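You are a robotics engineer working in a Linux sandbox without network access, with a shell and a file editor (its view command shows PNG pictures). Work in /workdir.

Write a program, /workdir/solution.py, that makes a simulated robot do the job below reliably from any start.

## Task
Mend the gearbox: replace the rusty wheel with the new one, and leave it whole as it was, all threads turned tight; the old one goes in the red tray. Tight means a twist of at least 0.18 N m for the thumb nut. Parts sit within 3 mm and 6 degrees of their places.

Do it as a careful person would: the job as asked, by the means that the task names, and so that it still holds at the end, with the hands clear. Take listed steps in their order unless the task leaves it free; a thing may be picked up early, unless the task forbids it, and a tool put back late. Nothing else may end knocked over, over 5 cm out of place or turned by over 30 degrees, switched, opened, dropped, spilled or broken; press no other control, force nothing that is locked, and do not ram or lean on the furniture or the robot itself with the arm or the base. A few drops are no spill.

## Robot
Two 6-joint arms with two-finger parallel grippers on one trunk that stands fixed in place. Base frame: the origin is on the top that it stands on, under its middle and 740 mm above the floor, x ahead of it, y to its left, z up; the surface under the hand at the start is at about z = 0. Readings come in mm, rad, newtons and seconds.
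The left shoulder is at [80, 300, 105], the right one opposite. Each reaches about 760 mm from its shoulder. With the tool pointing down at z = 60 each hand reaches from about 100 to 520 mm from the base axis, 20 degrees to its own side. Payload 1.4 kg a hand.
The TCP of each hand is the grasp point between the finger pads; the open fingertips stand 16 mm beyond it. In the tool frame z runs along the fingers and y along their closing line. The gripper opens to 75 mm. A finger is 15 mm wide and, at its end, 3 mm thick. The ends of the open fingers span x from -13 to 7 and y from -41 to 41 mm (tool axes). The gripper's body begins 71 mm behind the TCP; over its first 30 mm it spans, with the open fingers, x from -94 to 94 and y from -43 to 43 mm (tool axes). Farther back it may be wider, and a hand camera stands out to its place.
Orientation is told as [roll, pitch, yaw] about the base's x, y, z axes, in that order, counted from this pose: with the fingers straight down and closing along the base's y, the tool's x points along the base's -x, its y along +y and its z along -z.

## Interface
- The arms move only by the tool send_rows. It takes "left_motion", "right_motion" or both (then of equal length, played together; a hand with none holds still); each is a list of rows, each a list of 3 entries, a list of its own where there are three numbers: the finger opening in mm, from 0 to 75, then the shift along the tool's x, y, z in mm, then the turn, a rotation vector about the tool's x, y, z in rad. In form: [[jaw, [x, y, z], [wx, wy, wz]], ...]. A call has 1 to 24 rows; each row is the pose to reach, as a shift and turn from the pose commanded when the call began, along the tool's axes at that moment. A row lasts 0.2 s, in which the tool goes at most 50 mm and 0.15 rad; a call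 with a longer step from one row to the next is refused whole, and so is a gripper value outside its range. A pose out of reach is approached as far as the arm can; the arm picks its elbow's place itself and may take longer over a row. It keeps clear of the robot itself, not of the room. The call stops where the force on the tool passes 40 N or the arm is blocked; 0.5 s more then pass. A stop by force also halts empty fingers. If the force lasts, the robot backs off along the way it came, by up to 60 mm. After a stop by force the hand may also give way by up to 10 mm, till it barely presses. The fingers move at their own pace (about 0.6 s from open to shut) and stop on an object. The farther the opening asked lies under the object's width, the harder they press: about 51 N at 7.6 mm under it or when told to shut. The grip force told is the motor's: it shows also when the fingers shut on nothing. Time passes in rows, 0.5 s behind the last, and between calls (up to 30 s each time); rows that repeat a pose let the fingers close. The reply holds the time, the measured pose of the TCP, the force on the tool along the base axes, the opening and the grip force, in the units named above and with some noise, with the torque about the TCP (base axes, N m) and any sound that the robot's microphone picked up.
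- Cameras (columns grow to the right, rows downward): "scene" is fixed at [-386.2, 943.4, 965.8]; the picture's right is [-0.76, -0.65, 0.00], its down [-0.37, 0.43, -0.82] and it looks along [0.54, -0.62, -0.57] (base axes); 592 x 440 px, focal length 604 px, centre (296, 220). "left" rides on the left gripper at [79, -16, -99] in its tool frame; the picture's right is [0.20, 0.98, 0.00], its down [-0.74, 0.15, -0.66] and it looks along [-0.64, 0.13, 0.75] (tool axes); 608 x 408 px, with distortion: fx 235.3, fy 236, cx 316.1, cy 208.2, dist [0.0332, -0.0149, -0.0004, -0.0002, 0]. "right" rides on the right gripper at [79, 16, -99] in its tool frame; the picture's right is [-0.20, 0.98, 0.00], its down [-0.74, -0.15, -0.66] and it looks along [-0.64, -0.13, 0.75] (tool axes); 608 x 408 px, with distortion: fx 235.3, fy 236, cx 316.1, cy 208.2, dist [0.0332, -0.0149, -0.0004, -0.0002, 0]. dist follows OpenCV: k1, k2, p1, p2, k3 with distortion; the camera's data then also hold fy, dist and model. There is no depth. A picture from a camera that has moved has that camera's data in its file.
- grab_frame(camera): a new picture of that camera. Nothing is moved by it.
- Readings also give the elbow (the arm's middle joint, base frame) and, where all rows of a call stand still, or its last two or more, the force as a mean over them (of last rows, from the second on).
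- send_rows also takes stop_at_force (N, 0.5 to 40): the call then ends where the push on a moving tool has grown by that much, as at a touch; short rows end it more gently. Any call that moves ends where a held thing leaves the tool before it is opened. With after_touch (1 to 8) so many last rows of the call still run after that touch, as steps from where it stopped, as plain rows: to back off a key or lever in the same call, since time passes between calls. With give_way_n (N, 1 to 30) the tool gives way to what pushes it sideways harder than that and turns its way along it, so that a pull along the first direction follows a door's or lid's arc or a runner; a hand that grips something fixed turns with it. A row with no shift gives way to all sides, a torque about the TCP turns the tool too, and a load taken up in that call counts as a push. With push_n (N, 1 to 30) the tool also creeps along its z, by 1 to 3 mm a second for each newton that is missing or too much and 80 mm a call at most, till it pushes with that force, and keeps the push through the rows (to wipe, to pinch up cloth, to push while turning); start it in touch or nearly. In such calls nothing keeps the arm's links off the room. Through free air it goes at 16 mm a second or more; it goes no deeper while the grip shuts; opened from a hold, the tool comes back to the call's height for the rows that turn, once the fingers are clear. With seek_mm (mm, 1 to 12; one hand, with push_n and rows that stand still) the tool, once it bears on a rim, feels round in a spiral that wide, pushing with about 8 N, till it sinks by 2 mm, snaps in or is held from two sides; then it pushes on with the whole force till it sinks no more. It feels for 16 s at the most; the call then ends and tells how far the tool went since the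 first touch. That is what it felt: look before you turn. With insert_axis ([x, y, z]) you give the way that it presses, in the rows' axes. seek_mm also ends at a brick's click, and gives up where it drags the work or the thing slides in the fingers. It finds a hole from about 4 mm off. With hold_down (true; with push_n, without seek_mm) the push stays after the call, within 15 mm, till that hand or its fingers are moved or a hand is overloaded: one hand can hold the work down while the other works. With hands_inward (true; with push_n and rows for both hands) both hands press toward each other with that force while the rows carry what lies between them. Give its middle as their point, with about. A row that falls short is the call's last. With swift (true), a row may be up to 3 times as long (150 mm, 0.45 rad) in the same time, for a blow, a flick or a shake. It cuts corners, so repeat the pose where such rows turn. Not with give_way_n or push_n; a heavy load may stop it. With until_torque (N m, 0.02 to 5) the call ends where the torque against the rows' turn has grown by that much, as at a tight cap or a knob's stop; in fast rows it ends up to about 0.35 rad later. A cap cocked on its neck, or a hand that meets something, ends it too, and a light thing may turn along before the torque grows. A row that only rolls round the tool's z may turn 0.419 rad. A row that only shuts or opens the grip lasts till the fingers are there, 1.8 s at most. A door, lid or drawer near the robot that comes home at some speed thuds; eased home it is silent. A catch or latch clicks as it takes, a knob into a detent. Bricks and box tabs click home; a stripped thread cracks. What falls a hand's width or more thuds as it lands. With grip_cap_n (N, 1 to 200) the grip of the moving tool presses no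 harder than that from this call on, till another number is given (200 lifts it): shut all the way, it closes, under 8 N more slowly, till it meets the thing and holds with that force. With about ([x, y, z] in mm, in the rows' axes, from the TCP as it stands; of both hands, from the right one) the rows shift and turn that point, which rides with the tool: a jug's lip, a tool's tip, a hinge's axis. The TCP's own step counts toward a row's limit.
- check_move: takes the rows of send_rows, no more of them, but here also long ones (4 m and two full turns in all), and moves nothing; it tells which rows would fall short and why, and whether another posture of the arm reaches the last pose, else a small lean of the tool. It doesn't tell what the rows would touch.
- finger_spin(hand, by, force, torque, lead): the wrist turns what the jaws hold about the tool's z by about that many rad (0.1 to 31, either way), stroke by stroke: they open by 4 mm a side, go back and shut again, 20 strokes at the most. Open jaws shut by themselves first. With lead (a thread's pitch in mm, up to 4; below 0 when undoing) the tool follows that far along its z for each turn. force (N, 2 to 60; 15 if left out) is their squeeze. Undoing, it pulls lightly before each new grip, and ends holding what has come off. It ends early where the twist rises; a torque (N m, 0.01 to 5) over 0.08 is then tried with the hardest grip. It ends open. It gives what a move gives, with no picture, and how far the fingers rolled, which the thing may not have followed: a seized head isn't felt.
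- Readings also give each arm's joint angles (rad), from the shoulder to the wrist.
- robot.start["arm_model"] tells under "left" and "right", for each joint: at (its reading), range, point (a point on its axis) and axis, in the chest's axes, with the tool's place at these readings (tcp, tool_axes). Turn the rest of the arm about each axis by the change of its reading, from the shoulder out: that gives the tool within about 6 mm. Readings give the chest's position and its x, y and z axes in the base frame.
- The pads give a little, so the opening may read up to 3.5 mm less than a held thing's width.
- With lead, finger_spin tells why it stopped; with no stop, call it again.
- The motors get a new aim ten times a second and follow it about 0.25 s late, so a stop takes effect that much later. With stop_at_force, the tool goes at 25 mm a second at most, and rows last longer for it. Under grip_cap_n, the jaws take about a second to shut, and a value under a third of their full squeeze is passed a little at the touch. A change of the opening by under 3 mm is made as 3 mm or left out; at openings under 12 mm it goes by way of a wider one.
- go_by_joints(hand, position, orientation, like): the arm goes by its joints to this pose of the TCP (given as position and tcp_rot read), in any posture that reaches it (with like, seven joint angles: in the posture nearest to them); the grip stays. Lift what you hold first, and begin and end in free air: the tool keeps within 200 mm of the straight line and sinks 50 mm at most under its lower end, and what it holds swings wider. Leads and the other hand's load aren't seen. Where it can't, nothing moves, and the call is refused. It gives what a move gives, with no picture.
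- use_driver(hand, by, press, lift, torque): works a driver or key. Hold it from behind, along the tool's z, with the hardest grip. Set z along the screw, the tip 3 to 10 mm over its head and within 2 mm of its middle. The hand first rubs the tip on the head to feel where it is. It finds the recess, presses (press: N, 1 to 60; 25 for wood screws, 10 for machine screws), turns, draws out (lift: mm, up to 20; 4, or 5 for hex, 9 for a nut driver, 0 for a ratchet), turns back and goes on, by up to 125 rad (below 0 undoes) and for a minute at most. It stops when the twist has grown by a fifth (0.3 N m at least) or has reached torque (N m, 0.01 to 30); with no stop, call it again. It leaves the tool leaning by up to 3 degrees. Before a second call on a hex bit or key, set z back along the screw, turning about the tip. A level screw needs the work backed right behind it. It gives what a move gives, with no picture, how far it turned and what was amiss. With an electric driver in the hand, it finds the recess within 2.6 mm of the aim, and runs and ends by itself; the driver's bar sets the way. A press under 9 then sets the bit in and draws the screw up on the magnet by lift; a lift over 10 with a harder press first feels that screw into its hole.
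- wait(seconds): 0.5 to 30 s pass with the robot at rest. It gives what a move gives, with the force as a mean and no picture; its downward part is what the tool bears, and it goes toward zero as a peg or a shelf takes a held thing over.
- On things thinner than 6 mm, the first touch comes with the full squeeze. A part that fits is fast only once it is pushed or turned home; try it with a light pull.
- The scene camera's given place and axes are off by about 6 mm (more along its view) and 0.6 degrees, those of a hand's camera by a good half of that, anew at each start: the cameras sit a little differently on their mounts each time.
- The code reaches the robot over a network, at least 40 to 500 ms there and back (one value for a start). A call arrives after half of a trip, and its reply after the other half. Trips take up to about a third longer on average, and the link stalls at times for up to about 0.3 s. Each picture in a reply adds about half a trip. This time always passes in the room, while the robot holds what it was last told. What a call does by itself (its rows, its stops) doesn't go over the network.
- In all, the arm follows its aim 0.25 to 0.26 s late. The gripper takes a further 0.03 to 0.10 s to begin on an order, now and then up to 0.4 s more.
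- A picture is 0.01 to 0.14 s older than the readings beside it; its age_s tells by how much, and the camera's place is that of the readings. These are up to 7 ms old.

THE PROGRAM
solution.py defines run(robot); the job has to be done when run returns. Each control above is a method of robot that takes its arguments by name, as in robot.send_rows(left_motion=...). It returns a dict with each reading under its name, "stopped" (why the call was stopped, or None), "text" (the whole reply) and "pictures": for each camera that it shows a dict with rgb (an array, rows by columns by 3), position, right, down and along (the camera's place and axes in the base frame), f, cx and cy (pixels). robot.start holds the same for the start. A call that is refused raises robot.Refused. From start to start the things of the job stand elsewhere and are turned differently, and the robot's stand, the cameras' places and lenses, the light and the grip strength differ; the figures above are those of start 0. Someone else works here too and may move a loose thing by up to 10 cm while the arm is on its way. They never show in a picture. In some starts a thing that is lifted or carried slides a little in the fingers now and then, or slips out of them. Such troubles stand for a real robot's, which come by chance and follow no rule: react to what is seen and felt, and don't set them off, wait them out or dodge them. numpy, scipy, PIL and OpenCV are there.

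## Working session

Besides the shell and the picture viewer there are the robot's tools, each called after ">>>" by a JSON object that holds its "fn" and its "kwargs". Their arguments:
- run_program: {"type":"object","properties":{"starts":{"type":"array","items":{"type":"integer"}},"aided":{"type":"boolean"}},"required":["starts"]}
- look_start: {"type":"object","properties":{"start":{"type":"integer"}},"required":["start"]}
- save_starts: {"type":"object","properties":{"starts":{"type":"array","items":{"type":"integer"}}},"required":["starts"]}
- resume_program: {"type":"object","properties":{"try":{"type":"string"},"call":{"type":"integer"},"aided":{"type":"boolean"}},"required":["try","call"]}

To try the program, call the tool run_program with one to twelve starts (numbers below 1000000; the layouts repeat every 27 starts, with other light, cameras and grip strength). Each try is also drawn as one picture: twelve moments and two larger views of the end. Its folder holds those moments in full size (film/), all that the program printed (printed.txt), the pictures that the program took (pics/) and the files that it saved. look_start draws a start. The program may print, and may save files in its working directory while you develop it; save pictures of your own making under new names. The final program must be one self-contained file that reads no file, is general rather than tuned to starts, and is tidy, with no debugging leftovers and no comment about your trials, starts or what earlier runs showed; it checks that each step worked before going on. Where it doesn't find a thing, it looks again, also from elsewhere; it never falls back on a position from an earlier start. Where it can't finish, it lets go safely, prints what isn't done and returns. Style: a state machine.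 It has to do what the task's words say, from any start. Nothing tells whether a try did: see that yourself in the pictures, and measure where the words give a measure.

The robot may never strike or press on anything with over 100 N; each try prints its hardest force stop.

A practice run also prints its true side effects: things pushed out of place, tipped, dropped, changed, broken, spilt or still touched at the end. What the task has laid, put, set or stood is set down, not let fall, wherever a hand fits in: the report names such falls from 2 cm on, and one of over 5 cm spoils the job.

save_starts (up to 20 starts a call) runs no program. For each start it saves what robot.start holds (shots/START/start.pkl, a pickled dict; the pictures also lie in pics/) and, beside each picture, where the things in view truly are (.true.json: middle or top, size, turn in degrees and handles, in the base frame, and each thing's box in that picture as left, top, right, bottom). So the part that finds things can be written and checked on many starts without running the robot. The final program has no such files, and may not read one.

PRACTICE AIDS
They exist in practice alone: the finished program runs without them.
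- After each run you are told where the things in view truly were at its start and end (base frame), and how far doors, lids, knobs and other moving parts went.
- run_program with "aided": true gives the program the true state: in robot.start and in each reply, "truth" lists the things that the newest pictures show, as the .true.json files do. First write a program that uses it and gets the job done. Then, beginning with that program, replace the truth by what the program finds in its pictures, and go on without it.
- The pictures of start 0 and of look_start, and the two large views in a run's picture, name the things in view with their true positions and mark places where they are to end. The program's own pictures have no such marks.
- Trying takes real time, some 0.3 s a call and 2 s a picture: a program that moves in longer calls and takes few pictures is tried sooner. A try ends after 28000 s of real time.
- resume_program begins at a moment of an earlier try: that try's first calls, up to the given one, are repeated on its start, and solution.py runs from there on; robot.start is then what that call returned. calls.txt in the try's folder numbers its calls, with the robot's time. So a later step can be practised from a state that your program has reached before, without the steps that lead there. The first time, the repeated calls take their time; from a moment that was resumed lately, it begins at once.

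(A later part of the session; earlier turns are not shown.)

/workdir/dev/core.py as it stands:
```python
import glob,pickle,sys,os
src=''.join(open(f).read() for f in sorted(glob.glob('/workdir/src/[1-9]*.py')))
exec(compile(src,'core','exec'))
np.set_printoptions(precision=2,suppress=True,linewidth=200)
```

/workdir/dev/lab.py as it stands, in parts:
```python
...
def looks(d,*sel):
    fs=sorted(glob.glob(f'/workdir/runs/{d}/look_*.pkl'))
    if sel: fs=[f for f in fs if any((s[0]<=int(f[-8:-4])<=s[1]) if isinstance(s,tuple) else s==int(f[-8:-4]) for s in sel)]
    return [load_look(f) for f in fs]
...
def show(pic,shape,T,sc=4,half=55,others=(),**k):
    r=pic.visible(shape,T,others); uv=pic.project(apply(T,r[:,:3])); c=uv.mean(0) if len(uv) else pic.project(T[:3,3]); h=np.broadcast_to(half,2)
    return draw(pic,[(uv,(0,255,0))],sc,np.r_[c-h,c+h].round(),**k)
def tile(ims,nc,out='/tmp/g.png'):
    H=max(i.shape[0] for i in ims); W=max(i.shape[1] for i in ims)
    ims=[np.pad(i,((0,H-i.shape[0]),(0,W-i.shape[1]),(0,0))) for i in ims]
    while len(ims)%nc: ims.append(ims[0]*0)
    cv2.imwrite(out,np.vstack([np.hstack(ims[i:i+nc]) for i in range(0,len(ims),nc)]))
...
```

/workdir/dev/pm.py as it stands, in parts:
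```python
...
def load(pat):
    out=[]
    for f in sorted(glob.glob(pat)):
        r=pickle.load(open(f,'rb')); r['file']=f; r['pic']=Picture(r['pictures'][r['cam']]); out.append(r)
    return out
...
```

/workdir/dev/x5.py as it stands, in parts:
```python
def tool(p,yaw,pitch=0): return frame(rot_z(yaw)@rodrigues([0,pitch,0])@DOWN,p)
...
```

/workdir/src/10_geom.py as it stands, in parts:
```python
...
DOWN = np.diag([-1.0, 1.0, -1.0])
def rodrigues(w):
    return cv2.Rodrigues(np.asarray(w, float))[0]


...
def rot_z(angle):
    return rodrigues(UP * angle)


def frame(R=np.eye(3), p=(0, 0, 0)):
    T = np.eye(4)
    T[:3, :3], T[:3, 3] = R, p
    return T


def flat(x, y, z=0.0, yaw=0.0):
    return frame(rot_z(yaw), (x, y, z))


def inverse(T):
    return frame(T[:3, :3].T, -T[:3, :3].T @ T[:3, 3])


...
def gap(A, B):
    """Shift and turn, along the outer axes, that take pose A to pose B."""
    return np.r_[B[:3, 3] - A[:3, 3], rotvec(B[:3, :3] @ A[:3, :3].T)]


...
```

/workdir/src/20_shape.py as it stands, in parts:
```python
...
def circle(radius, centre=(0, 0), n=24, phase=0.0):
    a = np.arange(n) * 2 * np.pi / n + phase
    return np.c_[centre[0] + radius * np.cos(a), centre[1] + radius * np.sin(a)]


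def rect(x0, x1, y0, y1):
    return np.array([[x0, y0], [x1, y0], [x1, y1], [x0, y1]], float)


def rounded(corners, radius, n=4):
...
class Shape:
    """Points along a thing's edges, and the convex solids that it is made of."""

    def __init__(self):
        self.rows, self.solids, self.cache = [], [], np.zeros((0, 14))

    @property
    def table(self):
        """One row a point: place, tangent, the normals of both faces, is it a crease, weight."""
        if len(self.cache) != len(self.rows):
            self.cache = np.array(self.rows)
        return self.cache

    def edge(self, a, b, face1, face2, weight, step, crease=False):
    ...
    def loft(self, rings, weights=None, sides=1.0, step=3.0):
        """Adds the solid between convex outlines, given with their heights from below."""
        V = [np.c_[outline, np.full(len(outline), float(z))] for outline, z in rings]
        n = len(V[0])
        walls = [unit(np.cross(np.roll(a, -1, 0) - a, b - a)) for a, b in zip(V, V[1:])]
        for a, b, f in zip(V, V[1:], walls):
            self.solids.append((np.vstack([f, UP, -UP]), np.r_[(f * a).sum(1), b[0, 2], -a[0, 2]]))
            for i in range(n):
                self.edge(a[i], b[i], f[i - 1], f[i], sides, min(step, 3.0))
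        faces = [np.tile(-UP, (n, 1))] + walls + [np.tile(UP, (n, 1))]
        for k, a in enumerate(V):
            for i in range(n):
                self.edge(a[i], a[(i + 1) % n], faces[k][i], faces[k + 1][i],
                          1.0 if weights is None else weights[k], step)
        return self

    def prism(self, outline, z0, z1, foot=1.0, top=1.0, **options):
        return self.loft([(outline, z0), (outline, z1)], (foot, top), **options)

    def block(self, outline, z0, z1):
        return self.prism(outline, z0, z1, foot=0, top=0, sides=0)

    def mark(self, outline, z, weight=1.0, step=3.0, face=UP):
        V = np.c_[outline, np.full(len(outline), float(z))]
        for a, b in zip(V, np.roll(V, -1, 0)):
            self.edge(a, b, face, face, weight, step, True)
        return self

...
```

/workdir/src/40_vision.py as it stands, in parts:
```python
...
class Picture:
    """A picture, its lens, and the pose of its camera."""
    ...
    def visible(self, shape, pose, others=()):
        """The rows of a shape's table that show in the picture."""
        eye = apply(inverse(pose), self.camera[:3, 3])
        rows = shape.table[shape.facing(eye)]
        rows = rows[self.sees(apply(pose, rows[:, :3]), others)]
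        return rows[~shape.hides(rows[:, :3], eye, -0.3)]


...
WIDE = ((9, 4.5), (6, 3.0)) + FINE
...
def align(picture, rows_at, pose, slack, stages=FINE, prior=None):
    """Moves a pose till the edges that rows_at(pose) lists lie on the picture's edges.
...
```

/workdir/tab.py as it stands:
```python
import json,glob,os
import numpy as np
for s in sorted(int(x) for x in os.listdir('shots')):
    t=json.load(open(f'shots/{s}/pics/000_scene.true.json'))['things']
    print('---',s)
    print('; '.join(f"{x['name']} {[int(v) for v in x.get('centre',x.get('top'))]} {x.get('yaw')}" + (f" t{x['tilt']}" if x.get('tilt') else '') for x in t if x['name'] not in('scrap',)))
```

View /tmp/g.png

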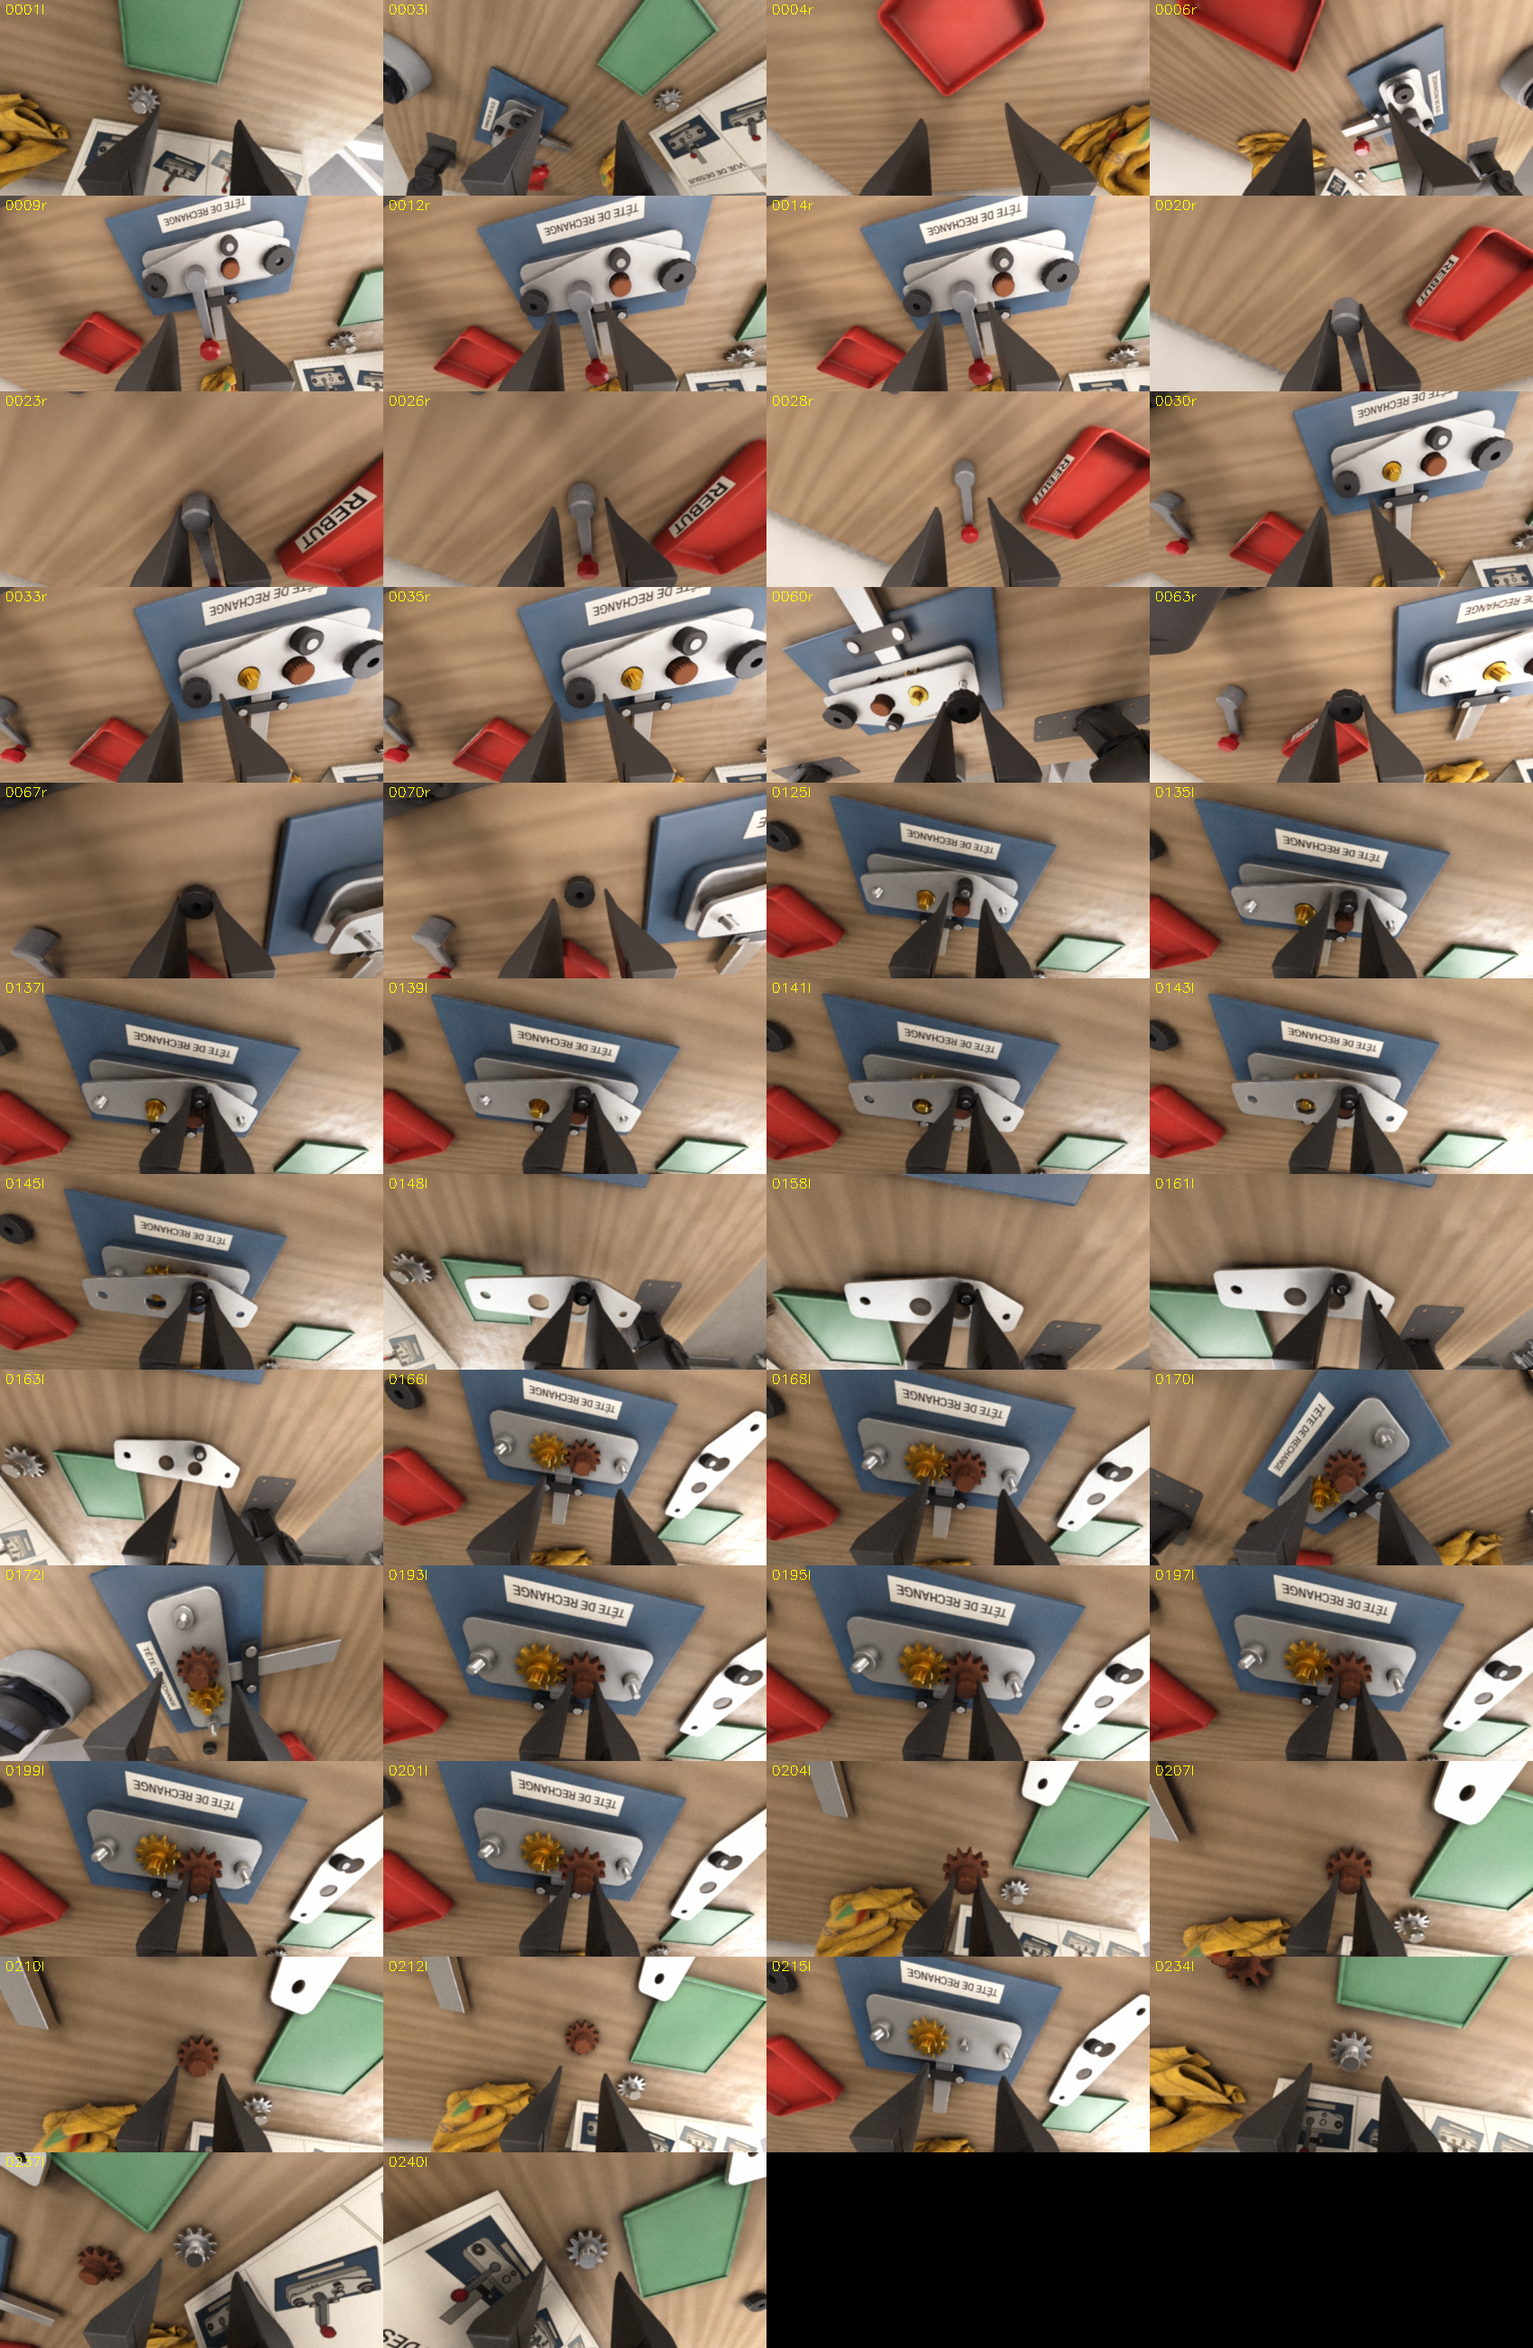

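```bash
cd /workdir && cat > /tmp/col.py <<'E'
exec(open('/workdir/dev/lab.py').read())
def chroma(im):
    L=np.log(im+6); return np.stack([L[...,0]-L[...,2], L[...,1]-(L[...,0]+L[...,2])/2],-1)
out=[]
for s in list(range(30)):
    S=pickle.load(open(f'shots/{s}/start.pkl','rb'))
    row=[]
    for side in('left','right'):
        p=Picture(S['pictures'][side]); im=cv2.GaussianBlur(p.image,(0,0),1); c=chroma(im[:292]); v=im[:292].max(-1)
        m=(c[...,0]>0.15)&(c[...,0]<1.0)&(abs(c[...,1])<0.15)&(v>50)&(v<235)
        w=np.median(c[m],0); f=chroma(im[300:400,250:370]).reshape(-1,2); 
        row+=[*w,*np.median(f,0),np.median(v[m]),np.median(im[300:400,250:370].max(-1))]
    print(s,np.array(row))
for p in looks('014_start0',1,3,125,148,158,166,204,234,237,240,4,20,23,63,67):
    im=cv2.GaussianBlur(p.image,(0,0),1); c=chroma(im[:292]); v=im[:292].max(-1)
    m=(c[...,0]>0.15)&(c[...,0]<1.0)&(abs(c[...,1])<0.15)&(v>50)&(v<235)
    print(p.n,p.D['side'],np.percentile(c[m],[10,50,90],axis=0).T.ravel(),np.percentile(v[m],[10,50,90]),np.median(chroma(im[330:400,250:370]).reshape(-1,2),0),np.median(im[330:400,250:370].max(-1)))
E
python3 /tmp/col.py; python3 tab.py 2>/dev/null | head -32
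```

```text
0 [  0.37   0.02   0.14  -0.   157.18  47.27   0.48   0.02   0.18  -0.01 159.23  69.27]
1 [  0.37   0.01   0.17  -0.01 157.24  53.68   0.44   0.02   0.13  -0.02 134.12  48.16]
2 [  0.41  -0.     0.17  -0.03 146.25  48.31   0.35   0.02   0.07  -0.   153.11  53.32]
3 [  0.29   0.03  -0.06   0.01 151.59  49.47   0.42   0.03   0.1   -0.01 183.64  77.15]
4 [  0.36   0.02   0.05   0.   153.68  57.98   0.41   0.02   0.1   -0.01 166.38  63.63]
5 [  0.44   0.     0.25  -0.01 153.06  41.61   0.46   0.04   0.15   0.01 154.22  56.8 ]
6 [  0.37   0.02   0.14   0.   150.2   49.99   0.42   0.03   0.13   0.   186.13  86.67]
7 [  0.34   0.02   0.05   0.   153.53  60.04   0.31   0.03  -0.04  -0.   156.56  59.25]
8 [  0.27   0.01   0.05  -0.02 144.14  42.69   0.41   0.01   0.08  -0.03 135.52  51.17]
9 [  0.29   0.     0.07  -0.01 171.36  54.76   0.35   0.01   0.04  -0.03 164.19  69.36]
10 [  0.29   0.01   0.06  -0.01 186.98  58.4    0.4    0.02   0.1   -0.01 165.86  70.46]
11 [  0.38   0.01   0.16  -0.02 169.88  48.16   0.47   0.02   0.16  -0.01 179.13  72.17]
12 [  0.34   0.02   0.12  -0.   179.58  74.49   0.27   0.04  -0.04   0.01 158.25  69.37]
13 [  0.34   0.01   0.12  -0.   174.67 137.25   0.36   0.01   0.05  -0.02 160.89  62.63]
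14 [  0.32   0.04   0.07   0.02 171.16  45.85   0.46   0.02   0.16  -0.01 158.53  64.11]
15 [  0.38   0.02   0.12  -0.01 159.72  43.67   0.4   -0.     0.09  -0.03 174.22  63.62]
16 [  0.43   0.03   0.15   0.01 135.38  50.73   0.41   0.04   0.09   0.01 170.72  60.09]
17 [  0.41  -0.02   0.19  -0.05 164.76  41.63   0.38   0.     0.08  -0.03 142.89  62.87]
18 [  0.42   0.01   0.19  -0.01 159.41  55.28   0.48   0.01   0.17  -0.02 169.67  68.46]
19 [  0.35  -0.     0.12  -0.02 159.13  46.82   0.41   0.01   0.08  -0.02 128.97  48.95]
20 [  0.35   0.02   0.13  -0.   166.53  62.99   0.44   0.02   0.14  -0.   142.42  64.15]
21 [  0.46   0.03   0.14   0.   120.98  38.7    0.51   0.03   0.21  -0.   147.17  58.76]
22 [  0.28   0.02   0.06  -0.   183.14  66.82   0.3    0.04  -0.     0.01 173.35  68.63]
23 [  0.25   0.02  -0.04  -0.01 149.94  44.51   0.32   0.01  -0.01  -0.03 160.99  65.03]
24 [  0.35   0.03   0.07   0.01 122.93  47.56   0.44   0.02   0.12  -0.01 154.02  57.71]
25 [  0.38   0.01   0.08   0.   142.25  53.92   0.41   0.03   0.07  -0.01 139.9   49.99]
26 [  0.36   0.02   0.11  -0.01 162.24  61.39   0.45   0.03   0.16  -0.01 171.53  67.73]
27 [  0.33   0.03   0.07   0.01 145.15  40.87   0.44   0.03   0.11  -0.   141.01  46.4 ]
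28 [  0.34   0.     0.09  -0.02 159.2   61.41   0.37   0.     0.06  -0.03 147.52  55.84]
29 [  0.39   0.03   0.14   0.   137.07  42.86   0.41   0.01   0.13  -0.01 166.71  65.55]
1 left [0.19 0.37 0.53 0.01 0.02 0.04] [103.22 156.43 210.51] [ 0.12 -0.01] 43.243473
3 left [0.26 0.44 0.51 0.01 0.02 0.04] [110.94 147.45 169.8 ] [ 0.08 -0.01] 67.171234
4 right [ 0.33  0.48  0.52 -0.    0.02  0.03] [108.99 163.84 192.53] [ 0.19 -0.02] 61.348488
20 right [ 0.42  0.47  0.51 -0.    0.02  0.03] [138.31 164.04 177.45] [ 0.17 -0.02] 66.215256
23 right [0.42 0.46 0.51 0.   0.02 0.03] [118.45 160.57 176.74] [ 0.19 -0.02] 66.01477
63 right [ 0.23  0.46  0.51 -0.02  0.02  0.03] [ 83.26 172.24 206.77] [ 0.16 -0.02] 74.47755
67 right [ 0.37  0.48  0.54 -0.    0.02  0.03] [ 77.62 128.47 167.64] [ 0.19 -0.02] 52.601665
125 left [ 0.25  0.41  0.54 -0.    0.02  0.03] [104.68 150.17 193.44] [ 0.15 -0.01] 44.899796
148 left [0.18 0.4  0.46 0.   0.02 0.03] [121.44 158.86 193.59] [ 0.14 -0.01] 34.890427
158 left [0.35 0.41 0.46 0.01 0.02 0.03] [122.71 155.45 188.95] [ 0.15 -0.01] 32.437508
166 left [ 0.21  0.44  0.56 -0.01  0.02  0.04] [ 73.79 142.99 184.03] [ 0.15 -0.01] 49.356445
204 left [0.26 0.48 0.56 0.   0.02 0.04] [ 99.37 138.06 195.78] [ 0.14 -0.01] 43.852383
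234 left [0.2  0.46 0.56 0.   0.02 0.04] [ 81.4  142.93 212.83] [ 0.15 -0.01] 45.52582
237 left [0.17 0.46 0.54 0.01 0.02 0.04] [ 88.1  137.23 174.05] [ 0.1  -0.01] 57.93027
240 left [0.17 0.4  0.58 0.01 0.02 0.04] [ 87.36 140.95 214.56] [ 0.17 -0.  ] 42.52556
--- 0
gearbox housing [251, -32, 29] -91.0; new wheel [442, 218, 17] 31.0; gear cover [205, -31, 53] -91.0; thumb nut [215, 43, 55] -91.0; thumb nut [212, -105, 55] -91.0; crank [263, -54, 76] -76.0; rusty wheel [214, -10, 45] -91.0; red tray [333, -290, 16] -62.0; green parts tray [340, 260, 6] -90.0; opener leaflet [599, 339, 133] -91.0; yellow t-shirt [568, -33, 38] None
--- 1
gearbox housing [236, 12, 29] -99.0; new wheel [312, 289, 27] 37.0 t4; gear cover [191, 20, 53] -99.0; thumb nut [211, 91, 55] -99.0; thumb nut [188, -55, 55] -99.0; crank [245, -11, 76] -84.0; rusty wheel [203, 39, 45] -99.0; green parts tray [342, 300, 6] -70.0; red tray [379, -348, 16] -66.0; opener leaflet [581, 321, 133] -100.0; yellow t-shirt [568, -33, 38] None; grey parts tray [555, 413, -275] -90.0
--- 2
gearbox housing [206, -7, 29] -107.0; new wheel [217, 217, 17] 59.0; gear cover [163, 6, 53] -107.0; thumb nut [191, 74, 55] -107.0; thumb nut [149, -67, 55] -107.0; crank [212, -32, 76] -92.0; rusty wheel [176, 24, 45] -107.0; green parts tray [372, 300, 6] -119.0; red tray [450, -321, 16] -106.0; opener leaflet [574, 364, 133] -91.0; yellow t-shirt [568, -33, 38] None
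--- 3
gearbox housing [199, 5, 29] -93.0; new wheel [231, 279, 17] 75.0; gear cover [154, 7, 53] -93.0; thumb nut [165, 80, 55] -93.0; thumb nut [159, -68, 55] -93.0; crank [211, -18, 76] -78.0; rusty wheel [163, 28, 45] -93.0; green parts tray [366, 285, 6] -95.0; red tray [386, -212, 16] -95.0; opener leaflet [593, 373, 133] -84.0; yellow t-shirt [568, -33, 38] None
--- 4
gearbox housing [284, 46, 29] -111.0; new wheel [433, 267, 17] -7.0; gear cover [241, 62, 53] -111.0; thumb nut [275, 129, 55] -111.0; thumb nut [223, -10, 55] -111.0; crank [288, 21, 76] -96.0; rusty wheel [256, 79, 45] -111.0; red tray [396, -238, 16] -97.0; green parts tray [357, 387, 6] -87.0; opener leaflet [595, 402, 133] -91.0; yellow t-shirt [568, 67, 38] None
--- 5
gearbox housing [282, -30, 29] -137.0; new wheel [382, 333, 17] -54.0; gear cover [251, 4, 53] -137.0; thumb nut [311, 48, 55] -137.0; thumb nut [202, -52, 55] -137.0; crank [274, -54, 76] -122.0; rusty wheel [272, 12, 45] -137.0; red tray [369, -352, 16] -69.0; green parts tray [355, 238, 6] -91.0; opener leaflet [582, 325, 133] -89.0; yellow t-shirt [568, -33, 38] None
--- 6
gearbox housing [292, -25, 29] -104.0; new wheel [444, 206, 17] 35.0; gear cover [248, -13, 53] -104.0; thumb nut [274, 56, 55] -104.0; thumb nut [237, -87, 55] -104.0; crank [298, -49, 76] -89.0; rusty wheel [261, 5, 45] -104.0; red tray [431, -283, 16] -117.0; green parts tray [340, 260, 6] -90.0; opener leaflet [612, 356, 133] -91.0; yellow t-shirt [568, -33, 38] None
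--- 7
gearbox housing [285, -21, 29] -56.0; new wheel [394, 276, 25] -59.0; gear cover [248, -46, 53] -56.0; thumb nut [213, 20, 55] -56.0; thumb nut [296, -103, 55] -56.0; crank [308, -32, 76] -41.0; rusty wheel [242, -24, 45] -56.0; green parts tray [365, 287, 6] -79.0; red tray [344, -307, 16] -102.0; opener leaflet [585, 359, 133] -95.0; yellow t-shirt [568, -33, 38] None
--- 8
gearbox housing [265, -17, 29] -106.0; new wheel [209, 177, 17] 11.0; gear cover [221, -5, 53] -106.0; thumb nut [249, 64, 55] -106.0; thumb nut [208, -78, 55] -106.0; crank [270, -41, 76] -91.0; rusty wheel [234, 14, 45] -106.0; red tray [367, -283, 16] -67.0; green parts tray [350, 227, 6] -81.0; opener leaflet [545, 412, 133] -91.0; yellow t-shirt [518, 17, 38] None
--- 9
gearbox housing [191, -30, 29] -86.0; new wheel [157, 158, 17] 66.0; gear cover [145, -33, 53] -86.0; thumb nut [149, 41, 55] -86.0; thumb nut [158, -106, 55] -86.0; crank [204, -51, 76] -71.0; rusty wheel [152, -11, 45] -86.0; red tray [358, -297, 16] -106.0; opener leaflet [534, 337, 133] -99.0; green parts tray [298, 232, 6] -63.0; yellow t-shirt [518, -33, 38] None
--- 10
gearbox housing [284, -11, 29] -74.0; new wheel [233, 315, 17] 155.0; gear cover [240, -23, 53] -74.0; thumb nut [228, 50, 55] -74.0; thumb nut [268, -92, 55] -74.0; crank [302, -29, 76] -59.0; rusty wheel [242, 0, 45] -74.0; red tray [336, -300, 16] -83.0; green parts tray [429, 226, 6] -96.0; opener leaflet [616, 404, 133] -90.0; yellow t-shirt [568, 17, 38] None
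--- 11
gearbox housing [323, -159, 29] -77.0; new wheel [223, 231, 17] -99.0; gear cover [278, -169, 53] -77.0; thumb nut [269, -96, 55] -77.0; thumb nut [303, -240, 55] -77.0; crank [340, -177, 76] -62.0; rusty wheel [281, -147, 45] -77.0; red tray [415, -430, 16] -52.0; opener leaflet [613, 239, 133] -90.0; green parts tray [397, 98, 6] -89.0; yellow t-shirt [568, -133, 38] None
--- 12
gearbox housing [233, -61, 29] -107.0; new wheel [214, 231, 17] -88.0; gear cover [190, -47, 53] -107.0; thumb nut [220, 21, 55] -107.0; thumb nut [175, -120, 55] -107.0; crank [238, -86, 76] -92.0; rusty wheel [204, -30, 45] -107.0; red tray [409, -333, 16] -111.0; green parts tray [340, 250, 6] -106.0; opener leaflet [602, 367, 133] -88.0; yellow t-shirt [568, -33, 38] None
--- 13
gearbox housing [304, -162, 29] -104.0; new wheel [437, 33, 17] 91.0; gear cover [260, -151, 53] -104.0; thumb nut [286, -81, 55] -104.0; thumb nut [250, -225, 55] -104.0; crank [311, -186, 76] -89.0; rusty wheel [273, -132, 45] -104.0; red tray [400, -442, 16] -74.0; green parts tray [397, 142, 6] -85.0; opener leaflet [601, 212, 133] -88.0; yellow t-shirt [568, -133, 38] None; ring nut [500, 388, -268] -90.0; glass crate [220, 313, -261] -90.0; grey parts tray [555, 313, -275] -90.0; pump barrel [625, 401, -236] -90.0
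--- 14
gearbox housing [329, 12, 29] -90.0; new wheel [214, 344, 17] 120.0; gear cover [283, 13, 53] -90.0; thumb nut [292, 86, 55] -90.0; thumb nut [291, -62, 55] -90.0; crank [341, -10, 76] -75.0; rusty wheel [292, 34, 45] -90.0; green parts tray [356, 241, 6] -102.0; red tray [428, -235, 16] -68.0; opener leaflet [582, 307, 133] -88.0; yellow t-shirt [568, -33, 38] None
--- 15
gearbox housing [245, 35, 29] -84.0; new wheel [397, 247, 27] -57.0 t4; gear cover [199, 30, 53] -84.0; thumb nut [199, 104, 55] -84.0; thumb nut [216, -43, 55] -84.0; crank [259, 14, 76] -69.0; rusty wheel [205, 52, 45] -84.0; green parts tray [368, 260, 6] -93.0; red tray [440, -199, 16] -75.0; opener leaflet [574, 382, 133] -84.0; yellow t-shirt [568, -33, 38] None
```

```bash
cd /workdir && cat > /tmp/col.py <<'E'
exec(open('/workdir/dev/lab.py').read())
def tint(p):
    L=np.log(cv2.GaussianBlur(p.image,(0,0),0.8)+6); c=np.stack([L[...,0]-L[...,2], L[...,1]-(L[...,0]+L[...,2])/2,L.mean(-1)],-1)
    c[...,:2]-=np.median(c[330:,200:420,:2],(0,1)); c[...,2]-=np.median(c[:292,:,2]); return c
ps=looks('014_start0',3,28,70,163,166,212,237)
for s,side in((1,'left'),(7,'left'),(23,'left'),(13,'left'),(21,'right')):
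    S=pickle.load(open(f'shots/{s}/start.pkl','rb')); p=Picture(S['pictures'][side]); p.rgb=np.asarray(S['pictures'][side]['rgb']); p.n=s; ps.append(p)
ims=[]
for p in ps:
    c=tint(p)[:292]; w,g,v=c[...,0],c[...,1],c[...,2]
    a=cv2.applyColorMap(np.clip((w+0.2)/1.0*255,0,255).astype(np.uint8),cv2.COLORMAP_JET)
    b=cv2.applyColorMap(np.clip((g+0.15)/0.3*255,0,255).astype(np.uint8),cv2.COLORMAP_JET)
    ims+=[cv2.resize(x,None,fx=.62,fy=.62,interpolation=cv2.INTER_AREA) for x in (np.ascontiguousarray(p.rgb[:292,:,::-1]),a,b)]
tile(ims,6)
E
python3 /tmp/col.py
```

```text
(no output)
```

View /tmp/g.png

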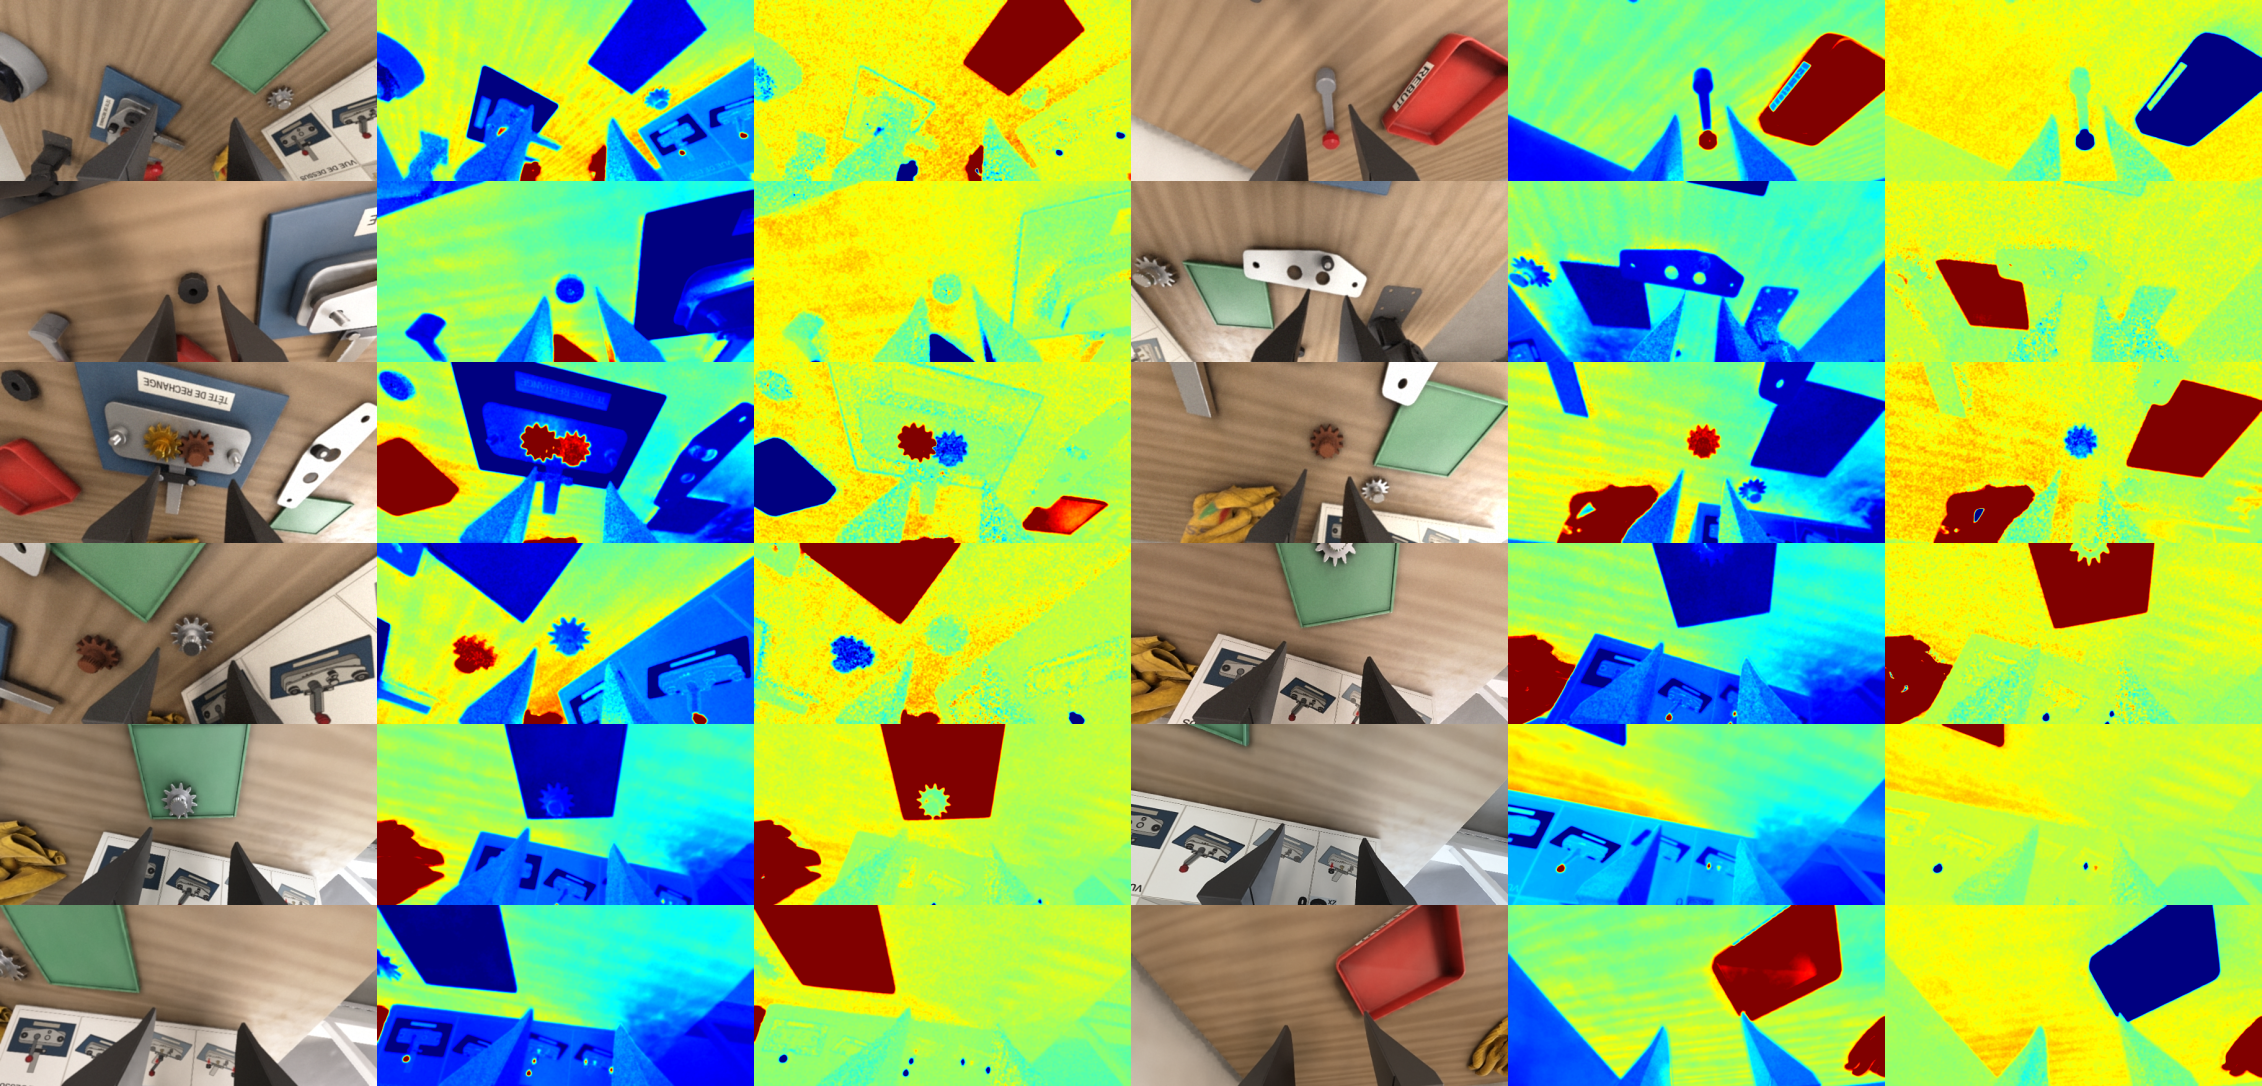

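```bash
cd /workdir && cat > src/30_parts.py <<'E'
# ---------------------------------------------------------------- the gearbox and its parts

STUDS, AXLE, SHAFT, KNOB = (-74.0, 74.0), -21.25, 21.25, (-21.3, -25.9)
TOOTH = np.pi / 6
THREAD = 1.25


def housing_shape():
    s = Shape()
    s.prism(rect(-119.5, 119.5, -74.4, 74.4), 0, 10.6, foot=0.5, step=4)
    s.mark(rect(-55.3, 55.3, -65.3, -46.9), 10.6, step=4)
    s.prism(rounded(rect(-89.8, 89.8, -33.8, 33.8), 13), 10.6, 27.2, foot=0.3, step=4)
    s.prism(rect(-12.7, 12.7, 33.8, 149.8), 18, 23.3, foot=0, step=4)
    s.prism(rect(-33.1, 33.1, 49.1, 66.8), 23.3, 27.6, foot=0)
    for x in (-25.1, 25.1):
        s.prism(circle(5.6, (x, 58), 12), 27.6, 31.1, foot=0)
    for x in STUDS:
        s.prism(circle(9.25, (x, 0), 16), 27.2, 41.6, foot=0.3, top=0.5, sides=0.5)
        s.loft([(circle(r, (x, 0), 12), z) for r, z in ((4, 41.6), (4, 57), (3.05, 58))], (0, 0, 1))
    return s.prism(circle(3.8, (AXLE, 0), 12), 27.2, 43, foot=0, top=0.5, sides=0.5)


def toothed_shape():
    s = Shape().block(circle(17.2, n=12, phase=TOOTH / 2), 0, 11.1)
    flank = np.array([(17.2, -2.8), (21.3, -2.1), (23.7, -0.8), (23.7, 0.8), (21.3, 2.1), (17.2, 2.8)])
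    teeth = [flank @ rot_z(k * TOOTH)[:2, :2].T for k in range(12)]
    s.mark(np.vstack(teeth), 11.1, step=2.5)
    s.extent.append((circle(23.7), 11.1))
    return s


def wheel_shape():
    return toothed_shape().loft([(circle(r, n=16), z) for r, z in ((10.4, 11.1), (10.2, 32), (8.8, 34))], (0, 0.5, 0.5))


def brass_shape():
    s = toothed_shape().prism(circle(10.8, n=16), 11.1, 19.4, foot=0, top=0.5, sides=0.5)
    return s.prism(circle(5, n=12), 19.4, 35.5, foot=0, top=0.5, sides=0.5)


def cover_shape():
    s = Shape()
    outline = [(-90.1, -15.3), (-35.3, -38.2), (-7.3, -38.2), (90.1, -16.5), (90.1, 21.7), (-90.1, 21.7)]
    s.prism(rounded(outline, 7.3, 3), 0, 4.1, foot=0.5, step=4)
    for x, radius in ((STUDS[0], 4.45), (STUDS[1], 4.45), (AXLE, 11.1), (SHAFT, 11.1)):
        s.mark(circle(radius, (x, 0), 16), 4.1)
    s.prism(circle(8.8, KNOB, 16), 4.1, 19.5)
    return s.prism(circle(4.3, KNOB, 12), 19.5, 22, foot=0)


def nut_shape():
    return Shape().prism(circle(14.65), 0, 17).mark(circle(4.2, n=12), 17)


def crank_shape():
    s = Shape()
    s.prism(circle(13), 0, 23.5)
    s.prism(rect(-7, 7, 8, 103.3), 17, 23.3, foot=0.3)
    return s.loft([(circle(r, (0, 97), 16), z) for r, z in ((7, 29), (15, 37.6), (15, 49.4), (11, 53.6))], (0, 1, 1, 1))


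def tray_shape():
    s = Shape().mark(rounded(rect(-70, 70, -55, 55), 12), 32, step=6)
    for x0, x1, y0, y1 in ((-70, 70, -55, -51), (-70, 70, 51, 55), (-70, -66, -55, 55), (66, 70, -55, 55)):
        s.block(rect(x0, x1, y0, y1), 0, 31.5)
    return s.block(rect(-66, 66, -51, 51), 0, 4)


E
python3 - <<'E'
import re
s=open('/workdir/src/20_shape.py').read()
s=s.replace('''    """Points along a thing's edges, and the convex solids that it is made of."""

    def __init__(self):
        self.rows, self.solids, self.cache = [], [], np.zeros((0, 14))
''','''    """Points along a thing's edges, the convex solids that it is made of, and their outlines from above."""

    def __init__(self):
        self.rows, self.solids, self.extent, self.cache = [], [], [], np.zeros((0, 14))
''')
s=s.replace('''        n = len(V[0])
''','''        n = len(V[0])
        self.extent += rings[1:]
''')
open('/workdir/src/20_shape.py','w').write(s)
E
cat > /tmp/t.py <<'E'
exec(open('/workdir/dev/lab.py').read())
ims=[]
for p in looks('014_start0',20,23,26,28,63,67,12,60,70,4,6):
    T=p.D['truth']; 
    for t in T:
        if t['name']=='red tray' and p.n in(28,4,6,20):
            S=tray_shape(); P=flat(*t['centre'][:2],0,np.radians(t['yaw'])); P2,sh=align(p,lambda P:p.visible(S,P),P,[10,10,1,.01,.01,.1],WIDE); print(p.n,'tray',sh,gap(P,P2)); ims.append(show(p,S,P2,sc=1.5,half=(140,110)))
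        if t['name']=='crank' and p.n in (20,23,26,28,12,63):
            S=crank_shape(); 
            if p.n in(20,23): P=p.tool@inverse(frame(rot_z(np.pi/2-.26)@DOWN,[0,0,21]))
            elif p.n==12: P=p.D['extra']['box']@flat(21.3,0,49,.26)
            else: P=flat(200,-400,2.3,np.radians(t['yaw']))@frame(rodrigues([-.187,0,0]))
            P2,sh=align(p,lambda P:p.visible(S,P),P,[5,5,3,.1,.1,.1],WIDE); print(p.n,'crank',sh,gap(P,P2),t); ims.append(show(p,S,P2,sc=3,half=(70,75),rad=12))
tile(ims,4)
E
python3 /tmp/t.py
```

```text
4 tray 0.6371055681891847 [-1.27  3.35 -0.2   0.    0.   -0.08]
6 tray 0.22301121288225673 [-4.89 -2.68 -0.09  0.    0.   -0.02]
12 crank 0.35927821136783017 [-0.59  0.12  0.77 -0.01 -0.    0.08] {'name': 'crank', 'centre': [263.0, -54.0, 76.0], 'size': [53.0, 121.0, 54.0], 'yaw': -76.0, 'tilt': 0, 'foot_top_z': [49.0, 103.0]}
20 crank 0.36469773368529645 [ 0.07 -0.7   0.35  0.01  0.    0.15] {'name': 'crank', 'centre': [242.0, -424.0, 117.0], 'size': [53.0, 121.0, 54.0], 'yaw': -104.0, 'tilt': 1, 'foot_top_z': [89.0, 145.0]}
20 tray 0.323779038763026 [-1.38 -3.03 -0.39  0.    0.   -0.02]
23 crank 0.3314850483232236 [-0.32 -0.86  0.48 -0.    0.01  0.15] {'name': 'crank', 'centre': [239.0, -422.0, 29.0], 'size': [53.0, 121.0, 54.0], 'yaw': -104.0, 'tilt': 1, 'foot_top_z': [1.0, 57.0]}
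26 crank 0.19248937943853853 [-2.27  1.54 -1.81  0.13  0.13 -0.14] {'name': 'crank', 'centre': [239.0, -428.0, 19.0], 'size': [53.0, 121.0, 54.0], 'yaw': -112.0, 'tilt': 11, 'foot_top_z': [-20.0, 58.0]}
28 crank 0.24178864684296153 [-2.45  0.26 -1.19  0.05  0.01  0.04] {'name': 'crank', 'centre': [239.0, -428.0, 19.0], 'size': [53.0, 121.0, 54.0], 'yaw': -112.0, 'tilt': 11, 'foot_top_z': [-20.0, 58.0]}
28 tray 0.3169513570984275 [-1.39 -2.79 -0.53  0.    0.   -0.02]
63 crank 0.19719489039790858 [ 0.62  0.41  0.28  0.07  0.03 -0.03] {'name': 'crank', 'centre': [239.0, -428.0, 19.0], 'size': [53.0, 121.0, 54.0], 'yaw': -112.0, 'tilt': 11, 'foot_top_z': [-20.0, 58.0]}
```

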